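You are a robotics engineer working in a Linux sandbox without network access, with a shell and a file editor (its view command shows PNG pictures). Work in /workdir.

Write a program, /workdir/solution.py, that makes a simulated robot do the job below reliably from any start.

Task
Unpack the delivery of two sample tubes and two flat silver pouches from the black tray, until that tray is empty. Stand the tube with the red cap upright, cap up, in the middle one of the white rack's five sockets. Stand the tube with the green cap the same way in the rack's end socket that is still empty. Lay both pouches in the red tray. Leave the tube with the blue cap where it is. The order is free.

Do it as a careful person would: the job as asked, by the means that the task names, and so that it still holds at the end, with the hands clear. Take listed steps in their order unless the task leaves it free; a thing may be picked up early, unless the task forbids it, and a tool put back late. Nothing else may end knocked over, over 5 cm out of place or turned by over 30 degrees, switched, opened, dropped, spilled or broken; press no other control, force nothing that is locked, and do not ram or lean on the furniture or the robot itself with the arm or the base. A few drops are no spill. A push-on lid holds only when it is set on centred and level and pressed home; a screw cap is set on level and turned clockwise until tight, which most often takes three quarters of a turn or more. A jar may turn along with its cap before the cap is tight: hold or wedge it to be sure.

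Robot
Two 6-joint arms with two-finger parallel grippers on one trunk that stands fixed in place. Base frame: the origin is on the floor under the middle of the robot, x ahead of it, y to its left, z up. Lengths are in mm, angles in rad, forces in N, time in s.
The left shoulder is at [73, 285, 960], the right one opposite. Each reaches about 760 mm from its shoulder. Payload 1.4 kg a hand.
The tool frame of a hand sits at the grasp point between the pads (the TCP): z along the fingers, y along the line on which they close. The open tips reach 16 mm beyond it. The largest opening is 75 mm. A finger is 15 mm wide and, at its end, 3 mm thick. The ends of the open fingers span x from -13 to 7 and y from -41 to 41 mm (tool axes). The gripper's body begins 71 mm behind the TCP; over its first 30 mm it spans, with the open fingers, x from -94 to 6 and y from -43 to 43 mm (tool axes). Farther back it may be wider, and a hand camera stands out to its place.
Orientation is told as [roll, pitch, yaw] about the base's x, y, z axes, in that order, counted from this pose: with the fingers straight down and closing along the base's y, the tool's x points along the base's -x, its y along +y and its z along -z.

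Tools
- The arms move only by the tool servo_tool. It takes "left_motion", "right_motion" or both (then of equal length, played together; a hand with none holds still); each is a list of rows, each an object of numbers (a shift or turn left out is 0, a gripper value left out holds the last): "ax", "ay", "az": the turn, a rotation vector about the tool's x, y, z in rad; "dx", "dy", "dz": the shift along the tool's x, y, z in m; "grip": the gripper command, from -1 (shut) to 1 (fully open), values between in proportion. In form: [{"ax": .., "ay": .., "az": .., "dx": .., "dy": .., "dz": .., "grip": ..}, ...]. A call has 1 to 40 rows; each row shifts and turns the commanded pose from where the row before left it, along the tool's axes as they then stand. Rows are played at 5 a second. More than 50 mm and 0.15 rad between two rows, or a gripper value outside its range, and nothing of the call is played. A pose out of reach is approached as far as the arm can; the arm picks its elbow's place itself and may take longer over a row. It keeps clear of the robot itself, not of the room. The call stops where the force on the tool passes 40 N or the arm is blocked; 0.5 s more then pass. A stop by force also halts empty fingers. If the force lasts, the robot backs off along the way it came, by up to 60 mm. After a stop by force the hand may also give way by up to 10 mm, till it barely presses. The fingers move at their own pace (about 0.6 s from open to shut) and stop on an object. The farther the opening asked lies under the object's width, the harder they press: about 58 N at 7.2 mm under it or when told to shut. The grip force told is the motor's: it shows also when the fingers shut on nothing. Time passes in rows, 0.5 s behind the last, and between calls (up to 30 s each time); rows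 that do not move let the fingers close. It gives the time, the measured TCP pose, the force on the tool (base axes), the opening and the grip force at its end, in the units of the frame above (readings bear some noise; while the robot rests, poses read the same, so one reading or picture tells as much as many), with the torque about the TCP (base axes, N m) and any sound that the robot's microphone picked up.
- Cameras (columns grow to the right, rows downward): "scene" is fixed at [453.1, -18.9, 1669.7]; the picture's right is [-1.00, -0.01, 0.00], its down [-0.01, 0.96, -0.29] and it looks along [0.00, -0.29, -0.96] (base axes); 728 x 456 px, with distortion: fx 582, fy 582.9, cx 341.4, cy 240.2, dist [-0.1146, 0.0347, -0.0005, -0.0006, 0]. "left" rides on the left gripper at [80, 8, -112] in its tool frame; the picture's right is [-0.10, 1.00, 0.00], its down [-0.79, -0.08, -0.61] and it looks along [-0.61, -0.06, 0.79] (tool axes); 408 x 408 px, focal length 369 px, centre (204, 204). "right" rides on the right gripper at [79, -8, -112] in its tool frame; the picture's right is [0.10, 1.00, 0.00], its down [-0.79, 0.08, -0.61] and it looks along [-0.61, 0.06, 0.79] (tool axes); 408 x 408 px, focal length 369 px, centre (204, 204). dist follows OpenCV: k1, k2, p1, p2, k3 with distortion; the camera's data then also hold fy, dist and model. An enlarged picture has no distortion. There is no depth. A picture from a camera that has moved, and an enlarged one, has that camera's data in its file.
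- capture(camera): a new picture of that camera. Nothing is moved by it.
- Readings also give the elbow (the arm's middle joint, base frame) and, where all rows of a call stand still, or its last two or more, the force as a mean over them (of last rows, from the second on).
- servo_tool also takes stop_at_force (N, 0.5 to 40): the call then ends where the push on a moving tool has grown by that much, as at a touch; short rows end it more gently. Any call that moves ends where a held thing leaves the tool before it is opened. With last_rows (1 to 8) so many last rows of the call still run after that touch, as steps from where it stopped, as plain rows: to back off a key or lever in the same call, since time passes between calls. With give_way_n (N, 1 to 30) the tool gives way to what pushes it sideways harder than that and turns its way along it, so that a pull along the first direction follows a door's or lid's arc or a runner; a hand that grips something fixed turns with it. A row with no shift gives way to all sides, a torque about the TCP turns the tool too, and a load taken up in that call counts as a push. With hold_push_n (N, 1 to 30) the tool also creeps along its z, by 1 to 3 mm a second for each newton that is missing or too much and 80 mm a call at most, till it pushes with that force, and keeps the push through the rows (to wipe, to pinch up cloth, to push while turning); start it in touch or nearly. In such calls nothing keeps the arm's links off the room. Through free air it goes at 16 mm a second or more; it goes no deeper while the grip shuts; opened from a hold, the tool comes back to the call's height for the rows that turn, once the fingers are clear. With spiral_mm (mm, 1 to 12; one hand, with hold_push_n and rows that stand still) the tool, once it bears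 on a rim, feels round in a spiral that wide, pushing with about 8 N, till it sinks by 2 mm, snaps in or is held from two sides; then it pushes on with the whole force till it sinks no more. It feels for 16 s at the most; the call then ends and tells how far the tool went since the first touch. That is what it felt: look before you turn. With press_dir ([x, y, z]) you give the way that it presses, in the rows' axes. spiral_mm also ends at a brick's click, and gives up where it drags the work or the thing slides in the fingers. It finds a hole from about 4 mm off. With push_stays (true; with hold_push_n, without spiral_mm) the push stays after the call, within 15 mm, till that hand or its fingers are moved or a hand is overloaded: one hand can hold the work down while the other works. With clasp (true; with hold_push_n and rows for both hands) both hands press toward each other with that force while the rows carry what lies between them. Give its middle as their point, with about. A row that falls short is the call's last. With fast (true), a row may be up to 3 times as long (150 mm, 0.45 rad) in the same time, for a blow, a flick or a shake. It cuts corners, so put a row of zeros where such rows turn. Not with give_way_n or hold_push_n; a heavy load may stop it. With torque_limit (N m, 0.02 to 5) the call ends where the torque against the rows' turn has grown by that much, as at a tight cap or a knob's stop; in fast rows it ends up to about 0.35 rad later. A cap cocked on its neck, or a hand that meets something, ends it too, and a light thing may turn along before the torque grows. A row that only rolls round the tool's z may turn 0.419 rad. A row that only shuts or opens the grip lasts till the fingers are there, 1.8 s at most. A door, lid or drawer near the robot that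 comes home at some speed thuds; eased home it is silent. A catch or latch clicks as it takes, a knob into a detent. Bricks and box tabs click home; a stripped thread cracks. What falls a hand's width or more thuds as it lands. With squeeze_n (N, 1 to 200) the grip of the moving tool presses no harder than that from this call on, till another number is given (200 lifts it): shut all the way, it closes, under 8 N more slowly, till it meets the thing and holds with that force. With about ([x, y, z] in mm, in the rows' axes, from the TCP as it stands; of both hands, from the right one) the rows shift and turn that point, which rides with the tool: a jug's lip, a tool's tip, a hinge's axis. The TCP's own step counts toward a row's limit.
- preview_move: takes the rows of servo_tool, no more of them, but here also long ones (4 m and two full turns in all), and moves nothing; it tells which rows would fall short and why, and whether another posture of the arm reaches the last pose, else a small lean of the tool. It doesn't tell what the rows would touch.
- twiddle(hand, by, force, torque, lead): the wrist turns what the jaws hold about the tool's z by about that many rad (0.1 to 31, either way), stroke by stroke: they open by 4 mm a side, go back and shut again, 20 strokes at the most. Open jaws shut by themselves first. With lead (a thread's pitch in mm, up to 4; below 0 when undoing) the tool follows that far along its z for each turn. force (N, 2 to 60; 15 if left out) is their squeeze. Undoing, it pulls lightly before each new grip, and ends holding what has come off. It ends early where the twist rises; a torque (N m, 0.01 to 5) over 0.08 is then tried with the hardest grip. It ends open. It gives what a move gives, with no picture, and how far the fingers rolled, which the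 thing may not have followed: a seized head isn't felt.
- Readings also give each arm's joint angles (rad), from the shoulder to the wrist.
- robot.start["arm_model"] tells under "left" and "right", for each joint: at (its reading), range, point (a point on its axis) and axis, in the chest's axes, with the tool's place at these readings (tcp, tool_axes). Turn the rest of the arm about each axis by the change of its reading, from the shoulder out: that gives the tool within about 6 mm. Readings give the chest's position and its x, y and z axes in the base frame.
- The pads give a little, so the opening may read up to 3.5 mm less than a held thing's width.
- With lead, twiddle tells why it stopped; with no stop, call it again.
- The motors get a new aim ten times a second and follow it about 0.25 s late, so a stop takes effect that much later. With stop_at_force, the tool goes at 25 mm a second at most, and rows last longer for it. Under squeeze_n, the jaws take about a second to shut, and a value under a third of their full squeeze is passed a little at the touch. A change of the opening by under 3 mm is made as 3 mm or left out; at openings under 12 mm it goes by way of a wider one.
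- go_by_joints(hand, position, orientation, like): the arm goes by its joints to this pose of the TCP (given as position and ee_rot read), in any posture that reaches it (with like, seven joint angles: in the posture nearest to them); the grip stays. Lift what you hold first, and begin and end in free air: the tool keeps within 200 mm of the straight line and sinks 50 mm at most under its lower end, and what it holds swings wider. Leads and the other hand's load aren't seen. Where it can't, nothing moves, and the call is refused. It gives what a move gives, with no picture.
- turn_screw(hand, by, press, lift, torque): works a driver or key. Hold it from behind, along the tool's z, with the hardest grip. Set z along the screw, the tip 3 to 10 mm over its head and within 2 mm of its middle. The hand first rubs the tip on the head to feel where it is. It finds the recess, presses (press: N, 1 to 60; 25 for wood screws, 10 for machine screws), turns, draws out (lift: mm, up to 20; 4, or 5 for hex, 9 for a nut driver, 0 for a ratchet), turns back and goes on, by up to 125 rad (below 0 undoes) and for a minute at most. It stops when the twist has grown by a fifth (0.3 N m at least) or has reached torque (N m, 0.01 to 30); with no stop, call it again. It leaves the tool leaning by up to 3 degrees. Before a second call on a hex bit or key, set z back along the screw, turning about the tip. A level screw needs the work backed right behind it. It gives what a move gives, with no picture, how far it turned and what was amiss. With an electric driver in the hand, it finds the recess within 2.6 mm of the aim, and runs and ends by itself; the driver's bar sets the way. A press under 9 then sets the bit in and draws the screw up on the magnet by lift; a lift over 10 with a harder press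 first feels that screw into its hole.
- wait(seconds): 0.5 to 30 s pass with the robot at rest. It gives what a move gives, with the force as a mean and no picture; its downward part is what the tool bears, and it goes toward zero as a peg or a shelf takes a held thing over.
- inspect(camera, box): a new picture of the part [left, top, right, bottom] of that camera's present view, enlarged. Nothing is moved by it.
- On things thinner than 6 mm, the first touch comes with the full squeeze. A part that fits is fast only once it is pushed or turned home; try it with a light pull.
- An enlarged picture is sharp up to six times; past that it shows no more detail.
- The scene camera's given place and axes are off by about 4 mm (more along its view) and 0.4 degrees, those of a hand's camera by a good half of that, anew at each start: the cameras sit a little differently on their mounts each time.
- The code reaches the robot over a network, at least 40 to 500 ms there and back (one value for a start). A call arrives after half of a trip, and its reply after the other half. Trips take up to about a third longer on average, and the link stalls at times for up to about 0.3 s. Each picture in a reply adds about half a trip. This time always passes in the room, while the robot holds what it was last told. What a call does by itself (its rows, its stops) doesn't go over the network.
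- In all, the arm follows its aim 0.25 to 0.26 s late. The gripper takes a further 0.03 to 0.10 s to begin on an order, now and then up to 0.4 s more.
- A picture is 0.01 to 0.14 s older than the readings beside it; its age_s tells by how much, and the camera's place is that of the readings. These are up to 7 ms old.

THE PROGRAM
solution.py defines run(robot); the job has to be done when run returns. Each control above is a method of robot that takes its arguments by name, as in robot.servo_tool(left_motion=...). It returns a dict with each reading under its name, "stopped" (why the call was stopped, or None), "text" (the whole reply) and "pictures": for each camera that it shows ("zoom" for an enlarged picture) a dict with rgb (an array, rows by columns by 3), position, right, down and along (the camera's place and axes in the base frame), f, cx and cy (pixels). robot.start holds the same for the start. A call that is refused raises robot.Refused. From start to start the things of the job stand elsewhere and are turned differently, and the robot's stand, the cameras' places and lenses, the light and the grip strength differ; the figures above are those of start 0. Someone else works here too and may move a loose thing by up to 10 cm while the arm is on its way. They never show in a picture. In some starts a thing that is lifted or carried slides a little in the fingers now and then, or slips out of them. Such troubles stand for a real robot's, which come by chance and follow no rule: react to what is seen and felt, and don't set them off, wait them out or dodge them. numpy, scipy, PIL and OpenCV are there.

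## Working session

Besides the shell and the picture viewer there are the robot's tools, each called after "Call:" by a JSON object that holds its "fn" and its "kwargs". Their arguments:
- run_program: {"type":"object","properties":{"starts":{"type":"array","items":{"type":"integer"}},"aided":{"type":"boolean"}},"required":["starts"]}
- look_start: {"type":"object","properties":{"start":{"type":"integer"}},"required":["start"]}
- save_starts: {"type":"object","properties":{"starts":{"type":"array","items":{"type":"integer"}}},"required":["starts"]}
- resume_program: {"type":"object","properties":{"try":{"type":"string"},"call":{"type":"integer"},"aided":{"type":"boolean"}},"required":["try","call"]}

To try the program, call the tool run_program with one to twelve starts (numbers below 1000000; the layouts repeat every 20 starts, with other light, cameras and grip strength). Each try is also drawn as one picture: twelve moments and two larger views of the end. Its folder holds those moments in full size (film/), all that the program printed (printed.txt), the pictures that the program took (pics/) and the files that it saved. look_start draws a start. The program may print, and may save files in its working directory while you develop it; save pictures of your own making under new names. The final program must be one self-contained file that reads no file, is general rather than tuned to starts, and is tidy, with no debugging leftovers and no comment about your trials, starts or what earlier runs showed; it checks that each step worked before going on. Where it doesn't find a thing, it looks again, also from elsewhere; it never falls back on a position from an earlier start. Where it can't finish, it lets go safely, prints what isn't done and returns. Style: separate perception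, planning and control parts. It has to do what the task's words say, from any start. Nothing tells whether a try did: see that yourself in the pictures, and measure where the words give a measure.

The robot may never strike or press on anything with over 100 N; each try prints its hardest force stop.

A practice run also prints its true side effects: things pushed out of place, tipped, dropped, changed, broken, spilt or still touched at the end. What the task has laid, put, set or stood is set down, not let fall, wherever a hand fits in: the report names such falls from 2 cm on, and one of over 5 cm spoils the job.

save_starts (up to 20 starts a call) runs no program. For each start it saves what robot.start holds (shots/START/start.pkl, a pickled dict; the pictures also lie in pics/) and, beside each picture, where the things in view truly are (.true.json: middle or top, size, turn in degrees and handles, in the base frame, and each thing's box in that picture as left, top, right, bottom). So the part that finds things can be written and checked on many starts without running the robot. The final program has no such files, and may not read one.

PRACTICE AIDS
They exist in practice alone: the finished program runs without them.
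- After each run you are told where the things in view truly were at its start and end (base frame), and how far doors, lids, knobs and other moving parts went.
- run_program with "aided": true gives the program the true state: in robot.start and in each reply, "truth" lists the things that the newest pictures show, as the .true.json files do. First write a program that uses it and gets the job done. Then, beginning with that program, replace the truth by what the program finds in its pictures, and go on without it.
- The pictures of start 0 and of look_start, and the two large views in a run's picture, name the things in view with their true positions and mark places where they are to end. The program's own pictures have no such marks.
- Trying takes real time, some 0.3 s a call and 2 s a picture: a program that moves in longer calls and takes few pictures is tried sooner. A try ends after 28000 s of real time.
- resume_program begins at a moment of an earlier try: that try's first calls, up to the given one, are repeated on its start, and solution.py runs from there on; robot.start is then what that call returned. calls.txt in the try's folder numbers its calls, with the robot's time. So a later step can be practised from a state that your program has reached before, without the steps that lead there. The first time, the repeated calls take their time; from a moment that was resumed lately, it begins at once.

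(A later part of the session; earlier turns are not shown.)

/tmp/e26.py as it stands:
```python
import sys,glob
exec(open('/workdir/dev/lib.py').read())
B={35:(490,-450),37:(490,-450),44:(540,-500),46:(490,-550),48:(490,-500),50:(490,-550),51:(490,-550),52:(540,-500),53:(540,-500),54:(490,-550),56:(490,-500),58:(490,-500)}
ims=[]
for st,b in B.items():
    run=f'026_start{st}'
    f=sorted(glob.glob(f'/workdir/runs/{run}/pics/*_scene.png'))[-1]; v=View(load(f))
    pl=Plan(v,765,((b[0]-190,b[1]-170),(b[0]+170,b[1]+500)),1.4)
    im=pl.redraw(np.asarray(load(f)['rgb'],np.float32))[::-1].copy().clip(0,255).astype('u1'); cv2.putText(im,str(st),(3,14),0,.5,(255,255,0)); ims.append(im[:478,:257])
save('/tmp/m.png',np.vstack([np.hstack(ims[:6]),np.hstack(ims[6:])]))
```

View /tmp/m.png

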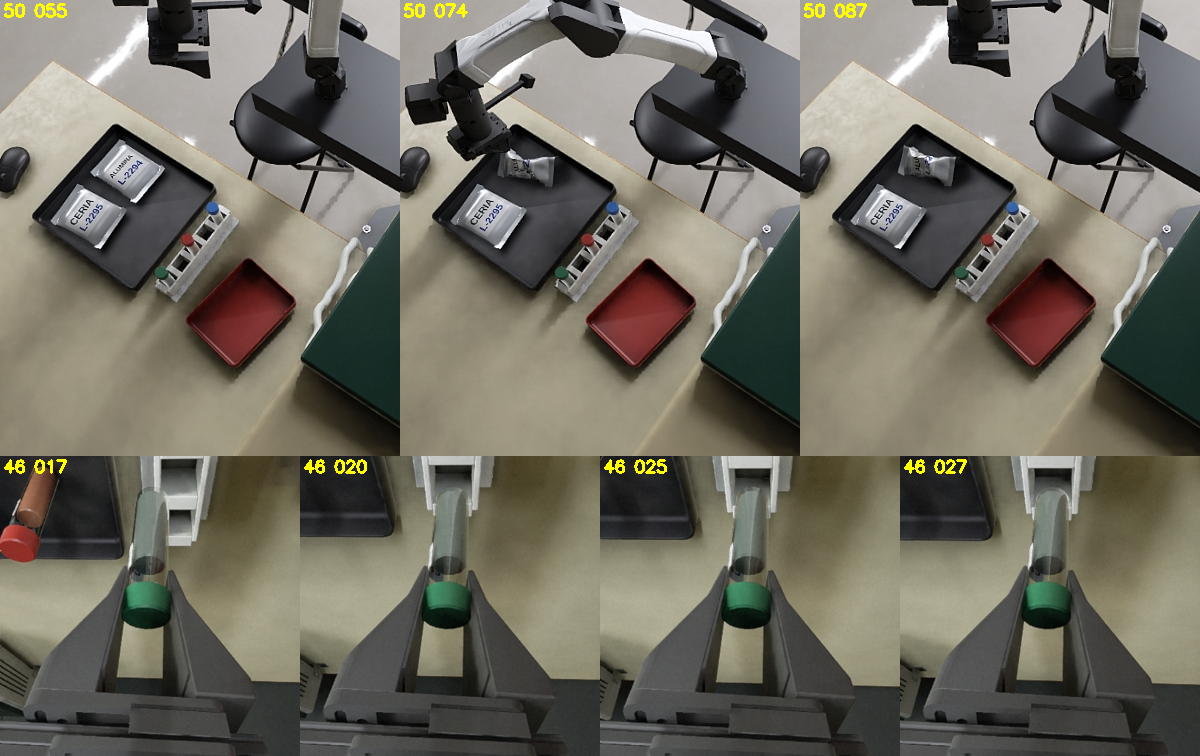

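Call:
{"fn": "run_program", "kwargs": {"starts": [1003,2719,31416,57721,141421,271828,314159,424242,577215,693147,866025,999983]}}

```text
start 1003: the program ran to its end; ended at 215 s after 97 calls; force stops 0; side effects: none; picture: runs/027_start1003/film.png
truly, at the start (base frame, mm): suspension tube middle [600.0, -410.0, 786.0], turned 0.0 degrees; tube rack third socket top [540.0, -300.0, 745.0], turned 0.0 degrees; suspension tube middle [480.0, -410.0, 786.0], turned 0.0 degrees; tube rack fifth socket top [620.0, -300.0, 745.0], turned 0.0 degrees; sample pouch middle [475.0, -550.0, 750.0]; tested tray middle [484.0, -137.0, 755.0], turned 174.0 degrees; sample pouch middle [605.0, -550.0, 750.0]; particle sizer drain key middle [402.0, 105.0, 925.0], slid to -0.0 (shut 0.0, open 3.0); suspension tube middle [460.0, -300.0, 787.0], turned 0.0 degrees; particle sizer power switch middle [485.0, 60.0, 820.0], turned to 7.0 degrees (shut -7.0, open 7.0); tube rack middle [540.0, -300.0, 760.0], turned 0.0 degrees; waste hose middle [405.0, 66.0, 641.0]; supply hose middle [382.0, 175.0, 609.0]; accessory tray middle [540.0, -500.0, 754.0], turned 0.0 degrees
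truly, at the end (base frame, mm): suspension tube middle [539.0, -299.0, 787.0], turned 12.0 degrees; suspension tube middle [623.0, -299.0, 787.0], turned 15.0 degrees; tube rack fifth socket top [620.0, -300.0, 745.0], turned 0.0 degrees; sample pouch middle [473.0, -170.0, 758.0]; tested tray middle [484.0, -137.0, 755.0], turned 174.0 degrees; sample pouch middle [497.0, -123.0, 768.0]; particle sizer drain key middle [402.0, 105.0, 925.0], slid to -0.0 (shut 0.0, open 3.0); suspension tube middle [460.0, -300.0, 787.0], turned 0.0 degrees; particle sizer power switch middle [485.0, 60.0, 820.0], turned to 7.0 degrees (shut -7.0, open 7.0); accessory tray middle [540.0, -500.0, 754.0], turned 0.0 degrees; tube rack middle [540.0, -300.0, 760.0], turned 0.0 degrees; waste hose middle [405.0, 66.0, 641.0]
truly, parts that move: particle sizer drain key slides from 0 (shut) to 3 (open) mm: -0 at the start, -0 to -0 on the way, -0 at the end; particle sizer power switch turns from -7 (shut) to 7 (open) degrees: 7 at the start, 7 to 7 on the way, 7 at the end; hot plate heat dial turns from 0 (shut) to 180 (open) degrees: 0 at the start, 0 to 0 on the way, 0 at the end; hot plate power switch turns from -7 (shut) to 7 (open) degrees: -7 at the start, -7 to -7 on the way, -7 at the end
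All is unpacked.

start 2719: the program ran to its end; ended at 226 s after 98 calls; force stops 0; side effects: none; picture: runs/027_start2719/film.png
truly, at the start (base frame, mm): suspension tube middle [600.0, -410.0, 786.0], turned 0.0 degrees; tube rack third socket top [540.0, -300.0, 745.0], turned 0.0 degrees; suspension tube middle [480.0, -410.0, 786.0], turned 0.0 degrees; tube rack fifth socket top [620.0, -300.0, 745.0], turned 0.0 degrees; sample pouch middle [475.0, -550.0, 750.0]; tested tray middle [513.0, -158.0, 755.0], turned 21.0 degrees; sample pouch middle [605.0, -550.0, 750.0]; suspension tube middle [460.0, -300.0, 787.0], turned 0.0 degrees; particle sizer power switch middle [485.0, 60.0, 820.0], turned to 7.0 degrees (shut -7.0, open 7.0); accessory tray middle [540.0, -500.0, 754.0], turned 0.0 degrees; tube rack middle [540.0, -300.0, 760.0], turned 0.0 degrees; waste hose middle [405.0, 66.0, 641.0]; supply hose middle [382.0, 175.0, 609.0]
truly, at the end (base frame, mm): suspension tube middle [543.0, -299.0, 787.0], turned 12.0 degrees; tube rack third socket top [540.0, -300.0, 745.0], turned 0.0 degrees; suspension tube middle [621.0, -298.0, 787.0], turned 17.0 degrees; tube rack fifth socket top [620.0, -300.0, 745.0], turned 0.0 degrees; sample pouch middle [501.0, -140.0, 771.0]; tested tray middle [513.0, -158.0, 755.0], turned 21.0 degrees; sample pouch middle [535.0, -180.0, 765.0]; suspension tube middle [460.0, -300.0, 787.0], turned 0.0 degrees; particle sizer power switch middle [485.0, 60.0, 820.0], turned to 7.0 degrees (shut -7.0, open 7.0); accessory tray middle [542.0, -500.0, 754.0], turned 0.0 degrees; tube rack middle [540.0, -300.0, 760.0], turned 0.0 degrees; waste hose middle [405.0, 66.0, 641.0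]
truly, parts that move: particle sizer power switch turns from -7 (shut) to 7 (open) degrees: 7 at the start, 7 to 7 on the way, 7 at the end; hot plate power switch turns from -7 (shut) to 7 (open) degrees: -7 at the start, -7 to -7 on the way, -7 at the end
All is unpacked.

start 31416: the program ran to its end; ended at 214 s after 98 calls; force stops 0; side effects: none; picture: runs/027_start31416/film.png
truly, at the start (base frame, mm): suspension tube middle [550.0, -410.0, 786.0], turned 0.0 degrees; tube rack third socket top [490.0, -300.0, 745.0], turned 0.0 degrees; suspension tube middle [430.0, -410.0, 786.0], turned 0.0 degrees; tube rack fifth socket top [570.0, -300.0, 745.0], turned 0.0 degrees; sample pouch middle [425.0, -550.0, 750.0]; tested tray middle [503.0, -141.0, 755.0], turned 177.0 degrees; sample pouch middle [555.0, -550.0, 750.0]; particle sizer power switch middle [435.0, 60.0, 820.0], turned to 7.0 degrees (shut -7.0, open 7.0); suspension tube middle [410.0, -300.0, 787.0], turned 0.0 degrees; tube rack middle [490.0, -300.0, 760.0], turned 0.0 degrees; accessory tray middle [490.0, -500.0, 754.0], turned 0.0 degrees; waste hose middle [355.0, 66.0, 641.0]; supply hose middle [332.0, 175.0, 609.0]; particle sizer bath lid middle [471.0, 188.0, 1197.0], turned to -0.0 degrees (shut 0.0, open 95.0)
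truly, at the end (base frame, mm): suspension tube middle [491.0, -299.0, 787.0], turned 14.0 degrees; suspension tube middle [570.0, -299.0, 787.0], turned 15.0 degrees; sample pouch middle [495.0, -172.0, 758.0]; tested tray middle [503.0, -141.0, 755.0], turned 177.0 degrees; sample pouch middle [508.0, -127.0, 771.0]; particle sizer power switch middle [435.0, 60.0, 820.0], turned to 7.0 degrees (shut -7.0, open 7.0); suspension tube middle [410.0, -300.0, 787.0], turned 0.0 degrees; accessory tray middle [490.0, -500.0, 754.0], turned 0.0 degrees; particle sizer bath lid middle [471.0, 188.0, 1197.0], turned to -0.0 degrees (shut 0.0, open 95.0); waste hose middle [355.0, 66.0, 641.0]; tube rack middle [490.0, -300.0, 760.0], turned 0.0 degrees; supply hose middle [332.0, 175.0, 609.0]
truly, parts that move: particle sizer power switch turns from -7 (shut) to 7 (open) degrees: 7 at the start, 7 to 7 on the way, 7 at the end; particle sizer bath lid turns from 0 (shut) to 95 (open) degrees: -0 at the start, -0 to -0 on the way, -0 at the end; hot plate heat dial turns from 0 (shut) to 180 (open) degrees: 0 at the start, 0 to 0 on the way, 0 at the end; hot plate power switch turns from -7 (shut) to 7 (open) degrees: -7 at the start, -7 to -7 on the way, -7 at the end
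All is unpacked.

start 57721: the program ran to its end; ended at 215 s after 98 calls; force stops 0; side effects: none; picture: runs/027_start57721/film.png
truly, at the start (base frame, mm): suspension tube middle [600.0, -360.0, 786.0], turned 0.0 degrees; tube rack third socket top [540.0, -250.0, 745.0], turned 0.0 degrees; suspension tube middle [480.0, -360.0, 786.0], turned 0.0 degrees; tube rack fifth socket top [620.0, -250.0, 745.0], turned 0.0 degrees; sample pouch middle [475.0, -500.0, 750.0]; tested tray middle [543.0, -127.0, 755.0], turned 5.0 degrees; sample pouch middle [605.0, -500.0, 750.0]; particle sizer power switch middle [485.0, 110.0, 820.0], turned to 7.0 degrees (shut -7.0, open 7.0); suspension tube middle [460.0, -250.0, 787.0], turned 0.0 degrees; waste hose middle [405.0, 116.0, 641.0]; tube rack middle [540.0, -250.0, 760.0], turned 0.0 degrees; accessory tray middle [540.0, -450.0, 754.0], turned 0.0 degrees; particle sizer bath lid middle [521.0, 238.0, 1197.0], turned to -0.0 degrees (shut 0.0, open 95.0); supply hose middle [382.0, 225.0, 609.0]
truly, at the end (base frame, mm): suspension tube middle [540.0, -249.0, 787.0], turned 13.0 degrees; tube rack third socket top [540.0, -250.0, 745.0], turned 0.0 degrees; suspension tube middle [623.0, -249.0, 787.0], turned 13.0 degrees; tube rack fifth socket top [620.0, -250.0, 745.0], turned 0.0 degrees; sample pouch middle [539.0, -163.0, 762.0]; tested tray middle [543.0, -127.0, 755.0], turned 5.0 degrees; sample pouch middle [550.0, -122.0, 769.0]; particle sizer power switch middle [485.0, 110.0, 820.0], turned to 7.0 degrees (shut -7.0, open 7.0); suspension tube middle [460.0, -250.0, 787.0], turned 0.0 degrees; accessory tray middle [540.0, -450.0, 754.0], turned 0.0 degrees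; waste hose middle [405.0, 116.0, 641.0]; particle sizer bath lid middle [521.0, 238.0, 1197.0], turned to -0.0 degrees (shut 0.0, open 95.0)
truly, parts that move: particle sizer power switch turns from -7 (shut) to 7 (open) degrees: 7 at the start, 7 to 7 on the way, 7 at the end; particle sizer bath lid turns from 0 (shut) to 95 (open) degrees: -0 at the start, -0 to -0 on the way, -0 at the end; hot plate heat dial turns from 0 (shut) to 180 (open) degrees: 0 at the start, 0 to 0 on the way, 0 at the end
All is unpacked.

start 141421: the program ran to its end; ended at 221 s after 97 calls; force stops 0; side effects: none; picture: runs/027_start141421/film.png
truly, at the start (base frame, mm): suspension tube middle [600.0, -360.0, 786.0], turned 0.0 degrees; tube rack third socket top [540.0, -250.0, 745.0], turned 0.0 degrees; suspension tube middle [480.0, -360.0, 786.0], turned 0.0 degrees; tube rack fifth socket top [620.0, -250.0, 745.0], turned 0.0 degrees; sample pouch middle [475.0, -500.0, 750.0]; tested tray middle [543.0, -127.0, 755.0], turned 5.0 degrees; sample pouch middle [605.0, -500.0, 750.0]; particle sizer drain key middle [402.0, 155.0, 925.0], slid to -0.0 (shut 0.0, open 3.0); particle sizer run key middle [402.0, 196.0, 925.0], slid to -0.0 (shut 0.0, open 3.0); particle sizer power switch middle [485.0, 110.0, 820.0], turned to 7.0 degrees (shut -7.0, open 7.0); suspension tube middle [460.0, -250.0, 787.0], turned 0.0 degrees; waste hose middle [405.0, 116.0, 641.0]; tube rack middle [540.0, -250.0, 760.0], turned 0.0 degrees; accessory tray middle [540.0, -450.0, 754.0], turned 0.0 degrees; supply hose middle [382.0, 225.0, 609.0]; particle sizer bath lid middle [521.0, 238.0, 1197.0], turned to -0.0 degrees (shut 0.0, open 95.0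)
truly, at the end (base frame, mm): suspension tube middle [541.0, -249.0, 787.0], turned 15.0 degrees; tube rack third socket top [540.0, -250.0, 745.0], turned 0.0 degrees; suspension tube middle [621.0, -249.0, 787.0], turned 14.0 degrees; tube rack fifth socket top [620.0, -250.0, 745.0], turned 0.0 degrees; sample pouch middle [538.0, -150.0, 759.0]; tested tray middle [543.0, -127.0, 755.0], turned 5.0 degrees; sample pouch middle [555.0, -109.0, 770.0]; particle sizer drain key middle [402.0, 155.0, 925.0], slid to -0.0 (shut 0.0, open 3.0); particle sizer run key middle [402.0, 196.0, 925.0], slid to -0.0 (shut 0.0, open 3.0); particle sizer power switch middle [485.0, 110.0, 820.0], turned to 7.0 degrees (shut -7.0, open 7.0); suspension tube middle [460.0, -250.0, 787.0], turned 0.0 degrees; accessory tray middle [540.0, -450.0, 754.0], turned 0.0 degrees; particle sizer bath lid middle [521.0, 238.0, 1197.0], turned to -0.0 degrees (shut 0.0, open 95.0); waste hose middle [405.0, 116.0, 641.0]
truly, parts that move: particle sizer drain key slides from 0 (shut) to 3 (open) mm: -0 at the start, -0 to -0 on the way, -0 at the end; particle sizer run key slides from 0 (shut) to 3 (open) mm: -0 at the start, -0 to -0 on the way, -0 at the end; particle sizer power switch turns from -7 (shut) to 7 (open) degrees: 7 at the start, 7 to 7 on the way, 7 at the end; particle sizer bath lid turns from 0 (shut) to 95 (open) degrees: -0 at the start, -0 to -0 on the way, -0 at the end; hot plate heat dial turns from 0 (shut) to 180 (open) degrees: 0 at the start, 0 to 0 on the way, 0 at the end
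All is unpacked.

start 271828: the program ran to its end; ended at 199 s after 97 calls; force stops 0; side effects: none; picture: runs/027_start271828/film.png
truly, at the start (base frame, mm): suspension tube middle [550.0, -410.0, 786.0], turned 0.0 degrees; tube rack third socket top [490.0, -300.0, 745.0], turned 0.0 degrees; suspension tube middle [430.0, -410.0, 786.0], turned 0.0 degrees; tube rack fifth socket top [570.0, -300.0, 745.0], turned 0.0 degrees; sample pouch middle [425.0, -550.0, 750.0]; tested tray middle [483.0, -139.0, 755.0], turned -171.0 degrees; sample pouch middle [555.0, -550.0, 750.0]; particle sizer power switch middle [435.0, 60.0, 820.0], turned to 7.0 degrees (shut -7.0, open 7.0); waste hose middle [355.0, 66.0, 641.0]; suspension tube middle [410.0, -300.0, 787.0], turned 0.0 degrees; supply hose middle [332.0, 175.0, 609.0]; tube rack middle [490.0, -300.0, 760.0], turned 0.0 degrees; particle sizer bath lid middle [471.0, 188.0, 1197.0], turned to -0.0 degrees (shut 0.0, open 95.0); accessory tray middle [490.0, -500.0, 754.0], turned 0.0 degrees
truly, at the end (base frame, mm): suspension tube middle [490.0, -299.0, 787.0], turned 12.0 degrees; suspension tube middle [570.0, -300.0, 787.0], turned 15.0 degrees; sample pouch middle [487.0, -178.0, 763.0]; tested tray middle [483.0, -139.0, 755.0], turned -171.0 degrees; sample pouch middle [482.0, -135.0, 771.0]; suspension tube middle [410.0, -300.0, 787.0], turned 0.0 degrees; particle sizer power switch middle [435.0, 60.0, 820.0], turned to 7.0 degrees (shut -7.0, open 7.0); accessory tray middle [490.0, -500.0, 754.0], turned 0.0 degrees; particle sizer bath lid middle [471.0, 188.0, 1197.0], turned to -0.0 degrees (shut 0.0, open 95.0); tube rack middle [490.0, -300.0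, 760.0], turned 0.0 degrees; waste hose middle [355.0, 66.0, 641.0]; supply hose middle [332.0, 175.0, 609.0]
truly, parts that move: particle sizer power switch turns from -7 (shut) to 7 (open) degrees: 7 at the start, 7 to 7 on the way, 7 at the end; particle sizer bath lid turns from 0 (shut) to 95 (open) degrees: -0 at the start, -0 to -0 on the way, -0 at the end; hot plate heat dial turns from 0 (shut) to 180 (open) degrees: 0 at the start, 0 to 0 on the way, 0 at the end
All is unpacked.

start 314159: the program ran to its end; ended at 217 s after 98 calls; force stops 0; side effects: none; picture: runs/027_start314159/film.png
truly, at the start (base frame, mm): suspension tube middle [600.0, -410.0, 786.0], turned 0.0 degrees; tube rack third socket top [540.0, -300.0, 745.0], turned 0.0 degrees; suspension tube middle [480.0, -410.0, 786.0], turned 0.0 degrees; tube rack fifth socket top [620.0, -300.0, 745.0], turned 0.0 degrees; sample pouch middle [475.0, -550.0, 750.0]; tested tray middle [513.0, -158.0, 755.0], turned 21.0 degrees; sample pouch middle [605.0, -550.0, 750.0]; particle sizer power switch middle [485.0, 60.0, 820.0], turned to 7.0 degrees (shut -7.0, open 7.0); suspension tube middle [460.0, -300.0, 787.0], turned 0.0 degrees; waste hose middle [405.0, 66.0, 641.0]; tube rack middle [540.0, -300.0, 760.0], turned 0.0 degrees; particle sizer bath lid middle [521.0, 188.0, 1197.0], turned to -0.0 degrees (shut 0.0, open 95.0); supply hose middle [382.0, 175.0, 609.0]; accessory tray middle [540.0, -500.0, 754.0], turned 0.0 degrees
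truly, at the end (base frame, mm): suspension tube middle [542.0, -300.0, 787.0], turned 12.0 degrees; tube rack third socket top [540.0, -300.0, 745.0], turned 0.0 degrees; suspension tube middle [622.0, -298.0, 787.0], turned 15.0 degrees; tube rack fifth socket top [620.0, -300.0, 745.0], turned 0.0 degrees; sample pouch middle [510.0, -145.0, 764.0]; tested tray middle [513.0, -158.0, 755.0], turned 21.0 degrees; sample pouch middle [539.0, -190.0, 766.0]; particle sizer power switch middle [485.0, 60.0, 820.0], turned to 7.0 degrees (shut -7.0, open 7.0); suspension tube middle [460.0, -300.0, 787.0], turned 0.0 degrees; particle sizer bath lid middle [521.0, 188.0, 1197.0], turned to -0.0 degrees (shut 0.0, open 95.0); accessory tray middle [540.0, -500.0, 754.0], turned 0.0 degrees; waste hose middle [405.0, 66.0, 641.0]; tube rack middle [540.0, -300.0, 760.0], turned 0.0 degrees
truly, parts that move: particle sizer power switch turns from -7 (shut) to 7 (open) degrees: 7 at the start, 7 to 7 on the way, 7 at the end; particle sizer bath lid turns from 0 (shut) to 95 (open) degrees: -0 at the start, -0 to -0 on the way, -0 at the end; hot plate heat dial turns from 0 (shut) to 180 (open) degrees: 0 at the start, 0 to 0 on the way, 0 at the end
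All is unpacked.

start 424242: the program ran to its end; ended at 240 s after 98 calls; force stops 0; side effects: none; picture: runs/027_start424242/film.png
truly, at the start (base frame, mm): suspension tube middle [550.0, -410.0, 786.0], turned 0.0 degrees; tube rack third socket top [490.0, -300.0, 745.0], turned 0.0 degrees; suspension tube middle [430.0, -410.0, 786.0], turned 0.0 degrees; tube rack fifth socket top [570.0, -300.0, 745.0], turned 0.0 degrees; sample pouch middle [425.0, -550.0, 750.0]; tested tray middle [520.0, -143.0, 755.0], turned -10.0 degrees; sample pouch middle [555.0, -550.0, 750.0]; particle sizer power switch middle [435.0, 60.0, 820.0], turned to 7.0 degrees (shut -7.0, open 7.0); suspension tube middle [410.0, -300.0, 787.0], turned 0.0 degrees; accessory tray middle [490.0, -500.0, 754.0], turned 0.0 degrees; tube rack middle [490.0, -300.0, 760.0], turned 0.0 degrees; waste hose middle [355.0, 66.0, 641.0]; particle sizer bath lid middle [471.0, 188.0, 1197.0], turned to -0.0 degrees (shut 0.0, open 95.0); supply hose middle [332.0, 175.0, 609.0]
truly, at the end (base frame, mm): suspension tube middle [491.0, -299.0, 787.0], turned 13.0 degrees; tube rack third socket top [490.0, -300.0, 745.0], turned 0.0 degrees; suspension tube middle [571.0, -299.0, 787.0], turned 16.0 degrees; sample pouch middle [513.0, -179.0, 760.0]; tested tray middle [520.0, -143.0, 755.0], turned -10.0 degrees; sample pouch middle [536.0, -132.0, 770.0]; suspension tube middle [410.0, -300.0, 787.0], turned 0.0 degrees; particle sizer power switch middle [435.0, 60.0, 820.0], turned to 7.0 degrees (shut -7.0, open 7.0); accessory tray middle [490.0, -500.0, 754.0], turned 0.0 degrees; particle sizer bath lid middle [471.0, 188.0, 1197.0], turned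 to -0.0 degrees (shut 0.0, open 95.0); tube rack middle [490.0, -300.0, 760.0], turned 0.0 degrees; waste hose middle [355.0, 66.0, 641.0]; supply hose middle [332.0, 175.0, 609.0]
truly, parts that move: particle sizer power switch turns from -7 (shut) to 7 (open) degrees: 7 at the start, 7 to 7 on the way, 7 at the end; particle sizer bath lid turns from 0 (shut) to 95 (open) degrees: -0 at the start, -0 to -0 on the way, -0 at the end
All is unpacked.

start 577215: the program ran to its end; ended at 238 s after 97 calls; force stops 0; side effects: none; picture: runs/027_start577215/film.png
truly, at the start (base frame, mm): suspension tube middle [550.0, -360.0, 786.0], turned 0.0 degrees; tube rack third socket top [490.0, -250.0, 745.0], turned 0.0 degrees; suspension tube middle [430.0, -360.0, 786.0], turned 0.0 degrees; tube rack fifth socket top [570.0, -250.0, 745.0], turned 0.0 degrees; sample pouch middle [425.0, -500.0, 750.0]; tested tray middle [470.0, -100.0, 755.0], turned 89.0 degrees; sample pouch middle [555.0, -500.0, 750.0]; particle sizer power switch middle [435.0, 110.0, 820.0], turned to 7.0 degrees (shut -7.0, open 7.0); suspension tube middle [410.0, -250.0, 787.0], turned 0.0 degrees; accessory tray middle [490.0, -450.0, 754.0], turned 0.0 degrees; tube rack middle [490.0, -250.0, 760.0], turned 0.0 degrees; waste hose middle [355.0, 116.0, 641.0]; supply hose middle [332.0, 225.0, 609.0]; particle sizer bath lid middle [471.0, 238.0, 1197.0], turned to -0.0 degrees (shut 0.0, open 95.0)
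truly, at the end (base frame, mm): suspension tube middle [491.0, -249.0, 787.0], turned 14.0 degrees; tube rack third socket top [490.0, -250.0, 745.0], turned 0.0 degrees; suspension tube middle [573.0, -247.0, 787.0], turned 16.0 degrees; tube rack fifth socket top [570.0, -250.0, 745.0], turned 0.0 degrees; sample pouch middle [446.0, -111.0, 762.0]; tested tray middle [470.0, -100.0, 755.0], turned 89.0 degrees; sample pouch middle [486.0, -108.0, 768.0]; particle sizer power switch middle [435.0, 110.0, 820.0], turned to 7.0 degrees (shut -7.0, open 7.0); suspension tube middle [410.0, -250.0, 787.0], turned 0.0 degrees; accessory tray middle [490.0, -450.0, 754.0], turned 0.0 degrees; particle sizer bath lid middle [471.0, 238.0, 1197.0], turned to -0.0 degrees (shut 0.0, open 95.0); waste hose middle [355.0, 116.0, 641.0]; tube rack middle [490.0, -250.0, 760.0], turned 0.0 degrees; particle sizer cell door middle [369.0, 472.0, 962.0], turned to 0.0 degrees (shut 0.0, open 100.0); supply hose middle [332.0, 225.0, 609.0]
truly, parts that move: particle sizer power switch turns from -7 (shut) to 7 (open) degrees: 7 at the start, 7 to 7 on the way, 7 at the end; particle sizer bath lid turns from 0 (shut) to 95 (open) degrees: -0 at the start, -0 to -0 on the way, -0 at the end; particle sizer cell door turns from 0 (shut) to 100 (open) degrees: 0 at the start, 0 to 0 on the way, 0 at the end; hot plate heat dial turns from 0 (shut) to 180 (open) degrees: -0 at the start, -0 to -0 on the way, -0 at the end
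All is unpacked.

start 693147: the program ran to its end; ended at 213 s after 97 calls; force stops 0; side effects: none; picture: runs/027_start693147/film.png
truly, at the start (base frame, mm): suspension tube middle [550.0, -360.0, 786.0], turned 0.0 degrees; tube rack third socket top [490.0, -250.0, 745.0], turned 0.0 degrees; suspension tube middle [430.0, -360.0, 786.0], turned 0.0 degrees; tube rack fifth socket top [570.0, -250.0, 745.0], turned 0.0 degrees; sample pouch middle [425.0, -500.0, 750.0]; tested tray middle [502.0, -102.0, 755.0], turned -9.0 degrees; sample pouch middle [555.0, -500.0, 750.0]; particle sizer power switch middle [435.0, 110.0, 820.0], turned to 7.0 degrees (shut -7.0, open 7.0); suspension tube middle [410.0, -250.0, 787.0], turned 0.0 degrees; tube rack middle [490.0, -250.0, 760.0], turned 0.0 degrees; waste hose middle [355.0, 116.0, 641.0]; accessory tray middle [490.0, -450.0, 754.0], turned 0.0 degrees; supply hose middle [332.0, 225.0, 609.0]
truly, at the end (base frame, mm): suspension tube middle [490.0, -249.0, 787.0], turned 15.0 degrees; tube rack third socket top [490.0, -250.0, 745.0], turned 0.0 degrees; suspension tube middle [572.0, -248.0, 787.0], turned 15.0 degrees; tube rack fifth socket top [570.0, -250.0, 745.0], turned 0.0 degrees; sample pouch middle [491.0, -134.0, 759.0]; tested tray middle [502.0, -102.0, 755.0], turned -9.0 degrees; sample pouch middle [509.0, -88.0, 767.0]; particle sizer drain key middle [352.0, 155.0, 925.0], slid to -0.0 (shut 0.0, open 3.0); particle sizer power switch middle [435.0, 110.0, 820.0], turned to 7.0 degrees (shut -7.0, open 7.0); suspension tube middle [410.0, -250.0, 787.0], turned 0.0 degrees; accessory tray middle [490.0, -450.0, 754.0], turned 0.0 degrees;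 waste hose middle [355.0, 116.0, 641.0]; tube rack middle [490.0, -250.0, 760.0], turned 0.0 degrees
truly, parts that move: particle sizer power switch turns from -7 (shut) to 7 (open) degrees: 7 at the start, 7 to 7 on the way, 7 at the end; particle sizer drain key slides from 0 (shut) to 3 (open) mm: -0 at the start, -0 to -0 on the way, -0 at the end
All is unpacked.

start 866025: the program ran to its end; ended at 214 s after 97 calls; force stops 0; side effects: none; picture: runs/027_start866025/film.png
truly, at the start (base frame, mm): suspension tube middle [550.0, -410.0, 786.0], turned 0.0 degrees; tube rack third socket top [490.0, -300.0, 745.0], turned 0.0 degrees; suspension tube middle [430.0, -410.0, 786.0], turned 0.0 degrees; tube rack fifth socket top [570.0, -300.0, 745.0], turned 0.0 degrees; sample pouch middle [425.0, -550.0, 750.0]; tested tray middle [487.0, -155.0, 755.0], turned -163.0 degrees; sample pouch middle [555.0, -550.0, 750.0]; particle sizer power switch middle [435.0, 60.0, 820.0], turned to 7.0 degrees (shut -7.0, open 7.0); suspension tube middle [410.0, -300.0, 787.0], turned 0.0 degrees; accessory tray middle [490.0, -500.0, 754.0], turned 0.0 degrees; tube rack middle [490.0, -300.0, 760.0], turned 0.0 degrees; waste hose middle [355.0, 66.0, 641.0]; supply hose middle [332.0, 175.0, 609.0]
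truly, at the end (base frame, mm): suspension tube middle [491.0, -299.0, 787.0], turned 14.0 degrees; tube rack third socket top [490.0, -300.0, 745.0], turned 0.0 degrees; suspension tube middle [569.0, -298.0, 787.0], turned 16.0 degrees; tube rack fifth socket top [570.0, -300.0, 745.0], turned 0.0 degrees; sample pouch middle [496.0, -187.0, 760.0]; tested tray middle [487.0, -155.0, 755.0], turned -163.0 degrees; sample pouch middle [490.0, -139.0, 768.0]; particle sizer drain key middle [352.0, 105.0, 925.0], slid to -0.0 (shut 0.0, open 3.0); particle sizer power switch middle [435.0, 60.0, 820.0], turned to 7.0 degrees (shut -7.0, open 7.0); suspension tube middle [410.0, -300.0, 787.0], turned 0.0 degrees; accessory tray middle [490.0, -500.0, 754.0], turned 0.0 degrees; tube rack middle [490.0, -300.0, 760.0], turned 0.0 degrees; waste hose middle [355.0, 66.0, 641.0]; supply hose middle [332.0, 175.0, 609.0]
truly, parts that move: particle sizer power switch turns from -7 (shut) to 7 (open) degrees: 7 at the start, 7 to 7 on the way, 7 at the end; particle sizer drain key slides from 0 (shut) to 3 (open) mm: -0 at the start, -0 to -0 on the way, -0 at the end
All is unpacked.

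start 999983: the program ran to its end; ended at 239 s after 97 calls; force stops 0; side effects: none; picture: runs/027_start999983/film.png
truly, at the start (base frame, mm): suspension tube middle [600.0, -410.0, 786.0], turned 0.0 degrees; tube rack third socket top [540.0, -300.0, 745.0], turned 0.0 degrees; suspension tube middle [480.0, -410.0, 786.0], turned 0.0 degrees; tube rack fifth socket top [620.0, -300.0, 745.0], turned 0.0 degrees; sample pouch middle [475.0, -550.0, 750.0]; tested tray middle [484.0, -137.0, 755.0], turned 174.0 degrees; sample pouch middle [605.0, -550.0, 750.0]; particle sizer drain key middle [402.0, 105.0, 925.0], slid to -0.0 (shut 0.0, open 3.0); suspension tube middle [460.0, -300.0, 787.0], turned 0.0 degrees; particle sizer power switch middle [485.0, 60.0, 820.0], turned to 7.0 degrees (shut -7.0, open 7.0); tube rack middle [540.0, -300.0, 760.0], turned 0.0 degrees; accessory tray middle [540.0, -500.0, 754.0], turned 0.0 degrees; waste hose middle [405.0, 66.0, 641.0]; supply hose middle [382.0, 175.0, 609.0]
truly, at the end (base frame, mm): suspension tube middle [542.0, -299.0, 787.0], turned 11.0 degrees; tube rack third socket top [540.0, -300.0, 745.0], turned 0.0 degrees; suspension tube middle [622.0, -298.0, 787.0], turned 15.0 degrees; tube rack fifth socket top [620.0, -300.0, 745.0], turned 0.0 degrees; sample pouch middle [470.0, -173.0, 765.0]; tested tray middle [484.0, -137.0, 755.0], turned 174.0 degrees; sample pouch middle [493.0, -122.0, 769.0]; particle sizer drain key middle [402.0, 105.0, 925.0], slid to -0.0 (shut 0.0, open 3.0); suspension tube middle [460.0, -300.0, 787.0], turned 0.0 degrees; particle sizer power switch middle [485.0, 60.0, 820.0], turned to 7.0 degrees (shut -7.0, open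 7.0); accessory tray middle [540.0, -500.0, 754.0], turned 0.0 degrees; waste hose middle [405.0, 66.0, 641.0]; tube rack middle [540.0, -300.0, 760.0], turned 0.0 degrees
truly, parts that move: particle sizer drain key slides from 0 (shut) to 3 (open) mm: -0 at the start, -0 to -0 on the way, -0 at the end; particle sizer power switch turns from -7 (shut) to 7 (open) degrees: 7 at the start, 7 to 7 on the way, 7 at the end; hot plate heat dial turns from 0 (shut) to 180 (open) degrees: 0 at the start, 0 to 0 on the way, 0 at the end
All is unpacked.
```

```bash
cd /workdir && sed -e 's/^B=.*/B={1003:(540,-500),2719:(540,-500),31416:(490,-500),57721:(540,-450),141421:(540,-450),271828:(490,-500),314159:(540,-500),424242:(490,-500),577215:(490,-450),693147:(490,-450),866025:(490,-500),999983:(540,-500)}/' -e 's/026_start/027_start/' /tmp/e26.py > /tmp/e27.py && python3 /tmp/e27.py; md5sum solution.py; cmp solution.py runs/027_start1003/solution.py && echo same; grep -c -E "note\(|pickle|open\(" solution.py
```

```text
5ed118548abb5680c7dbc236010df1dc  solution.py
same
0
```

View /tmp/m.png

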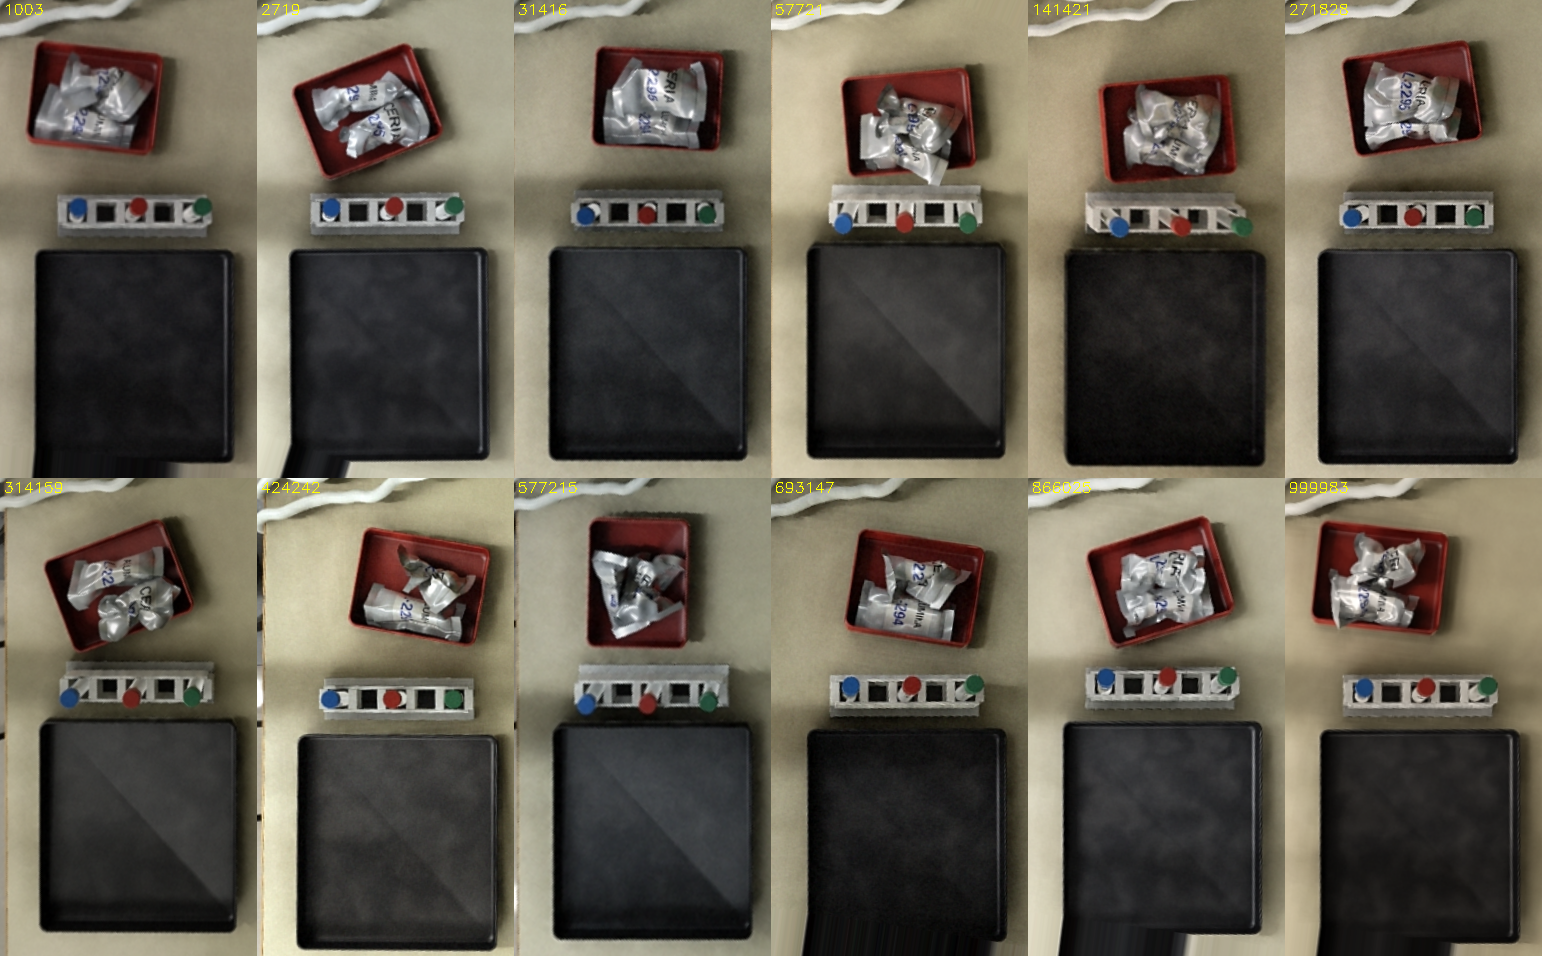

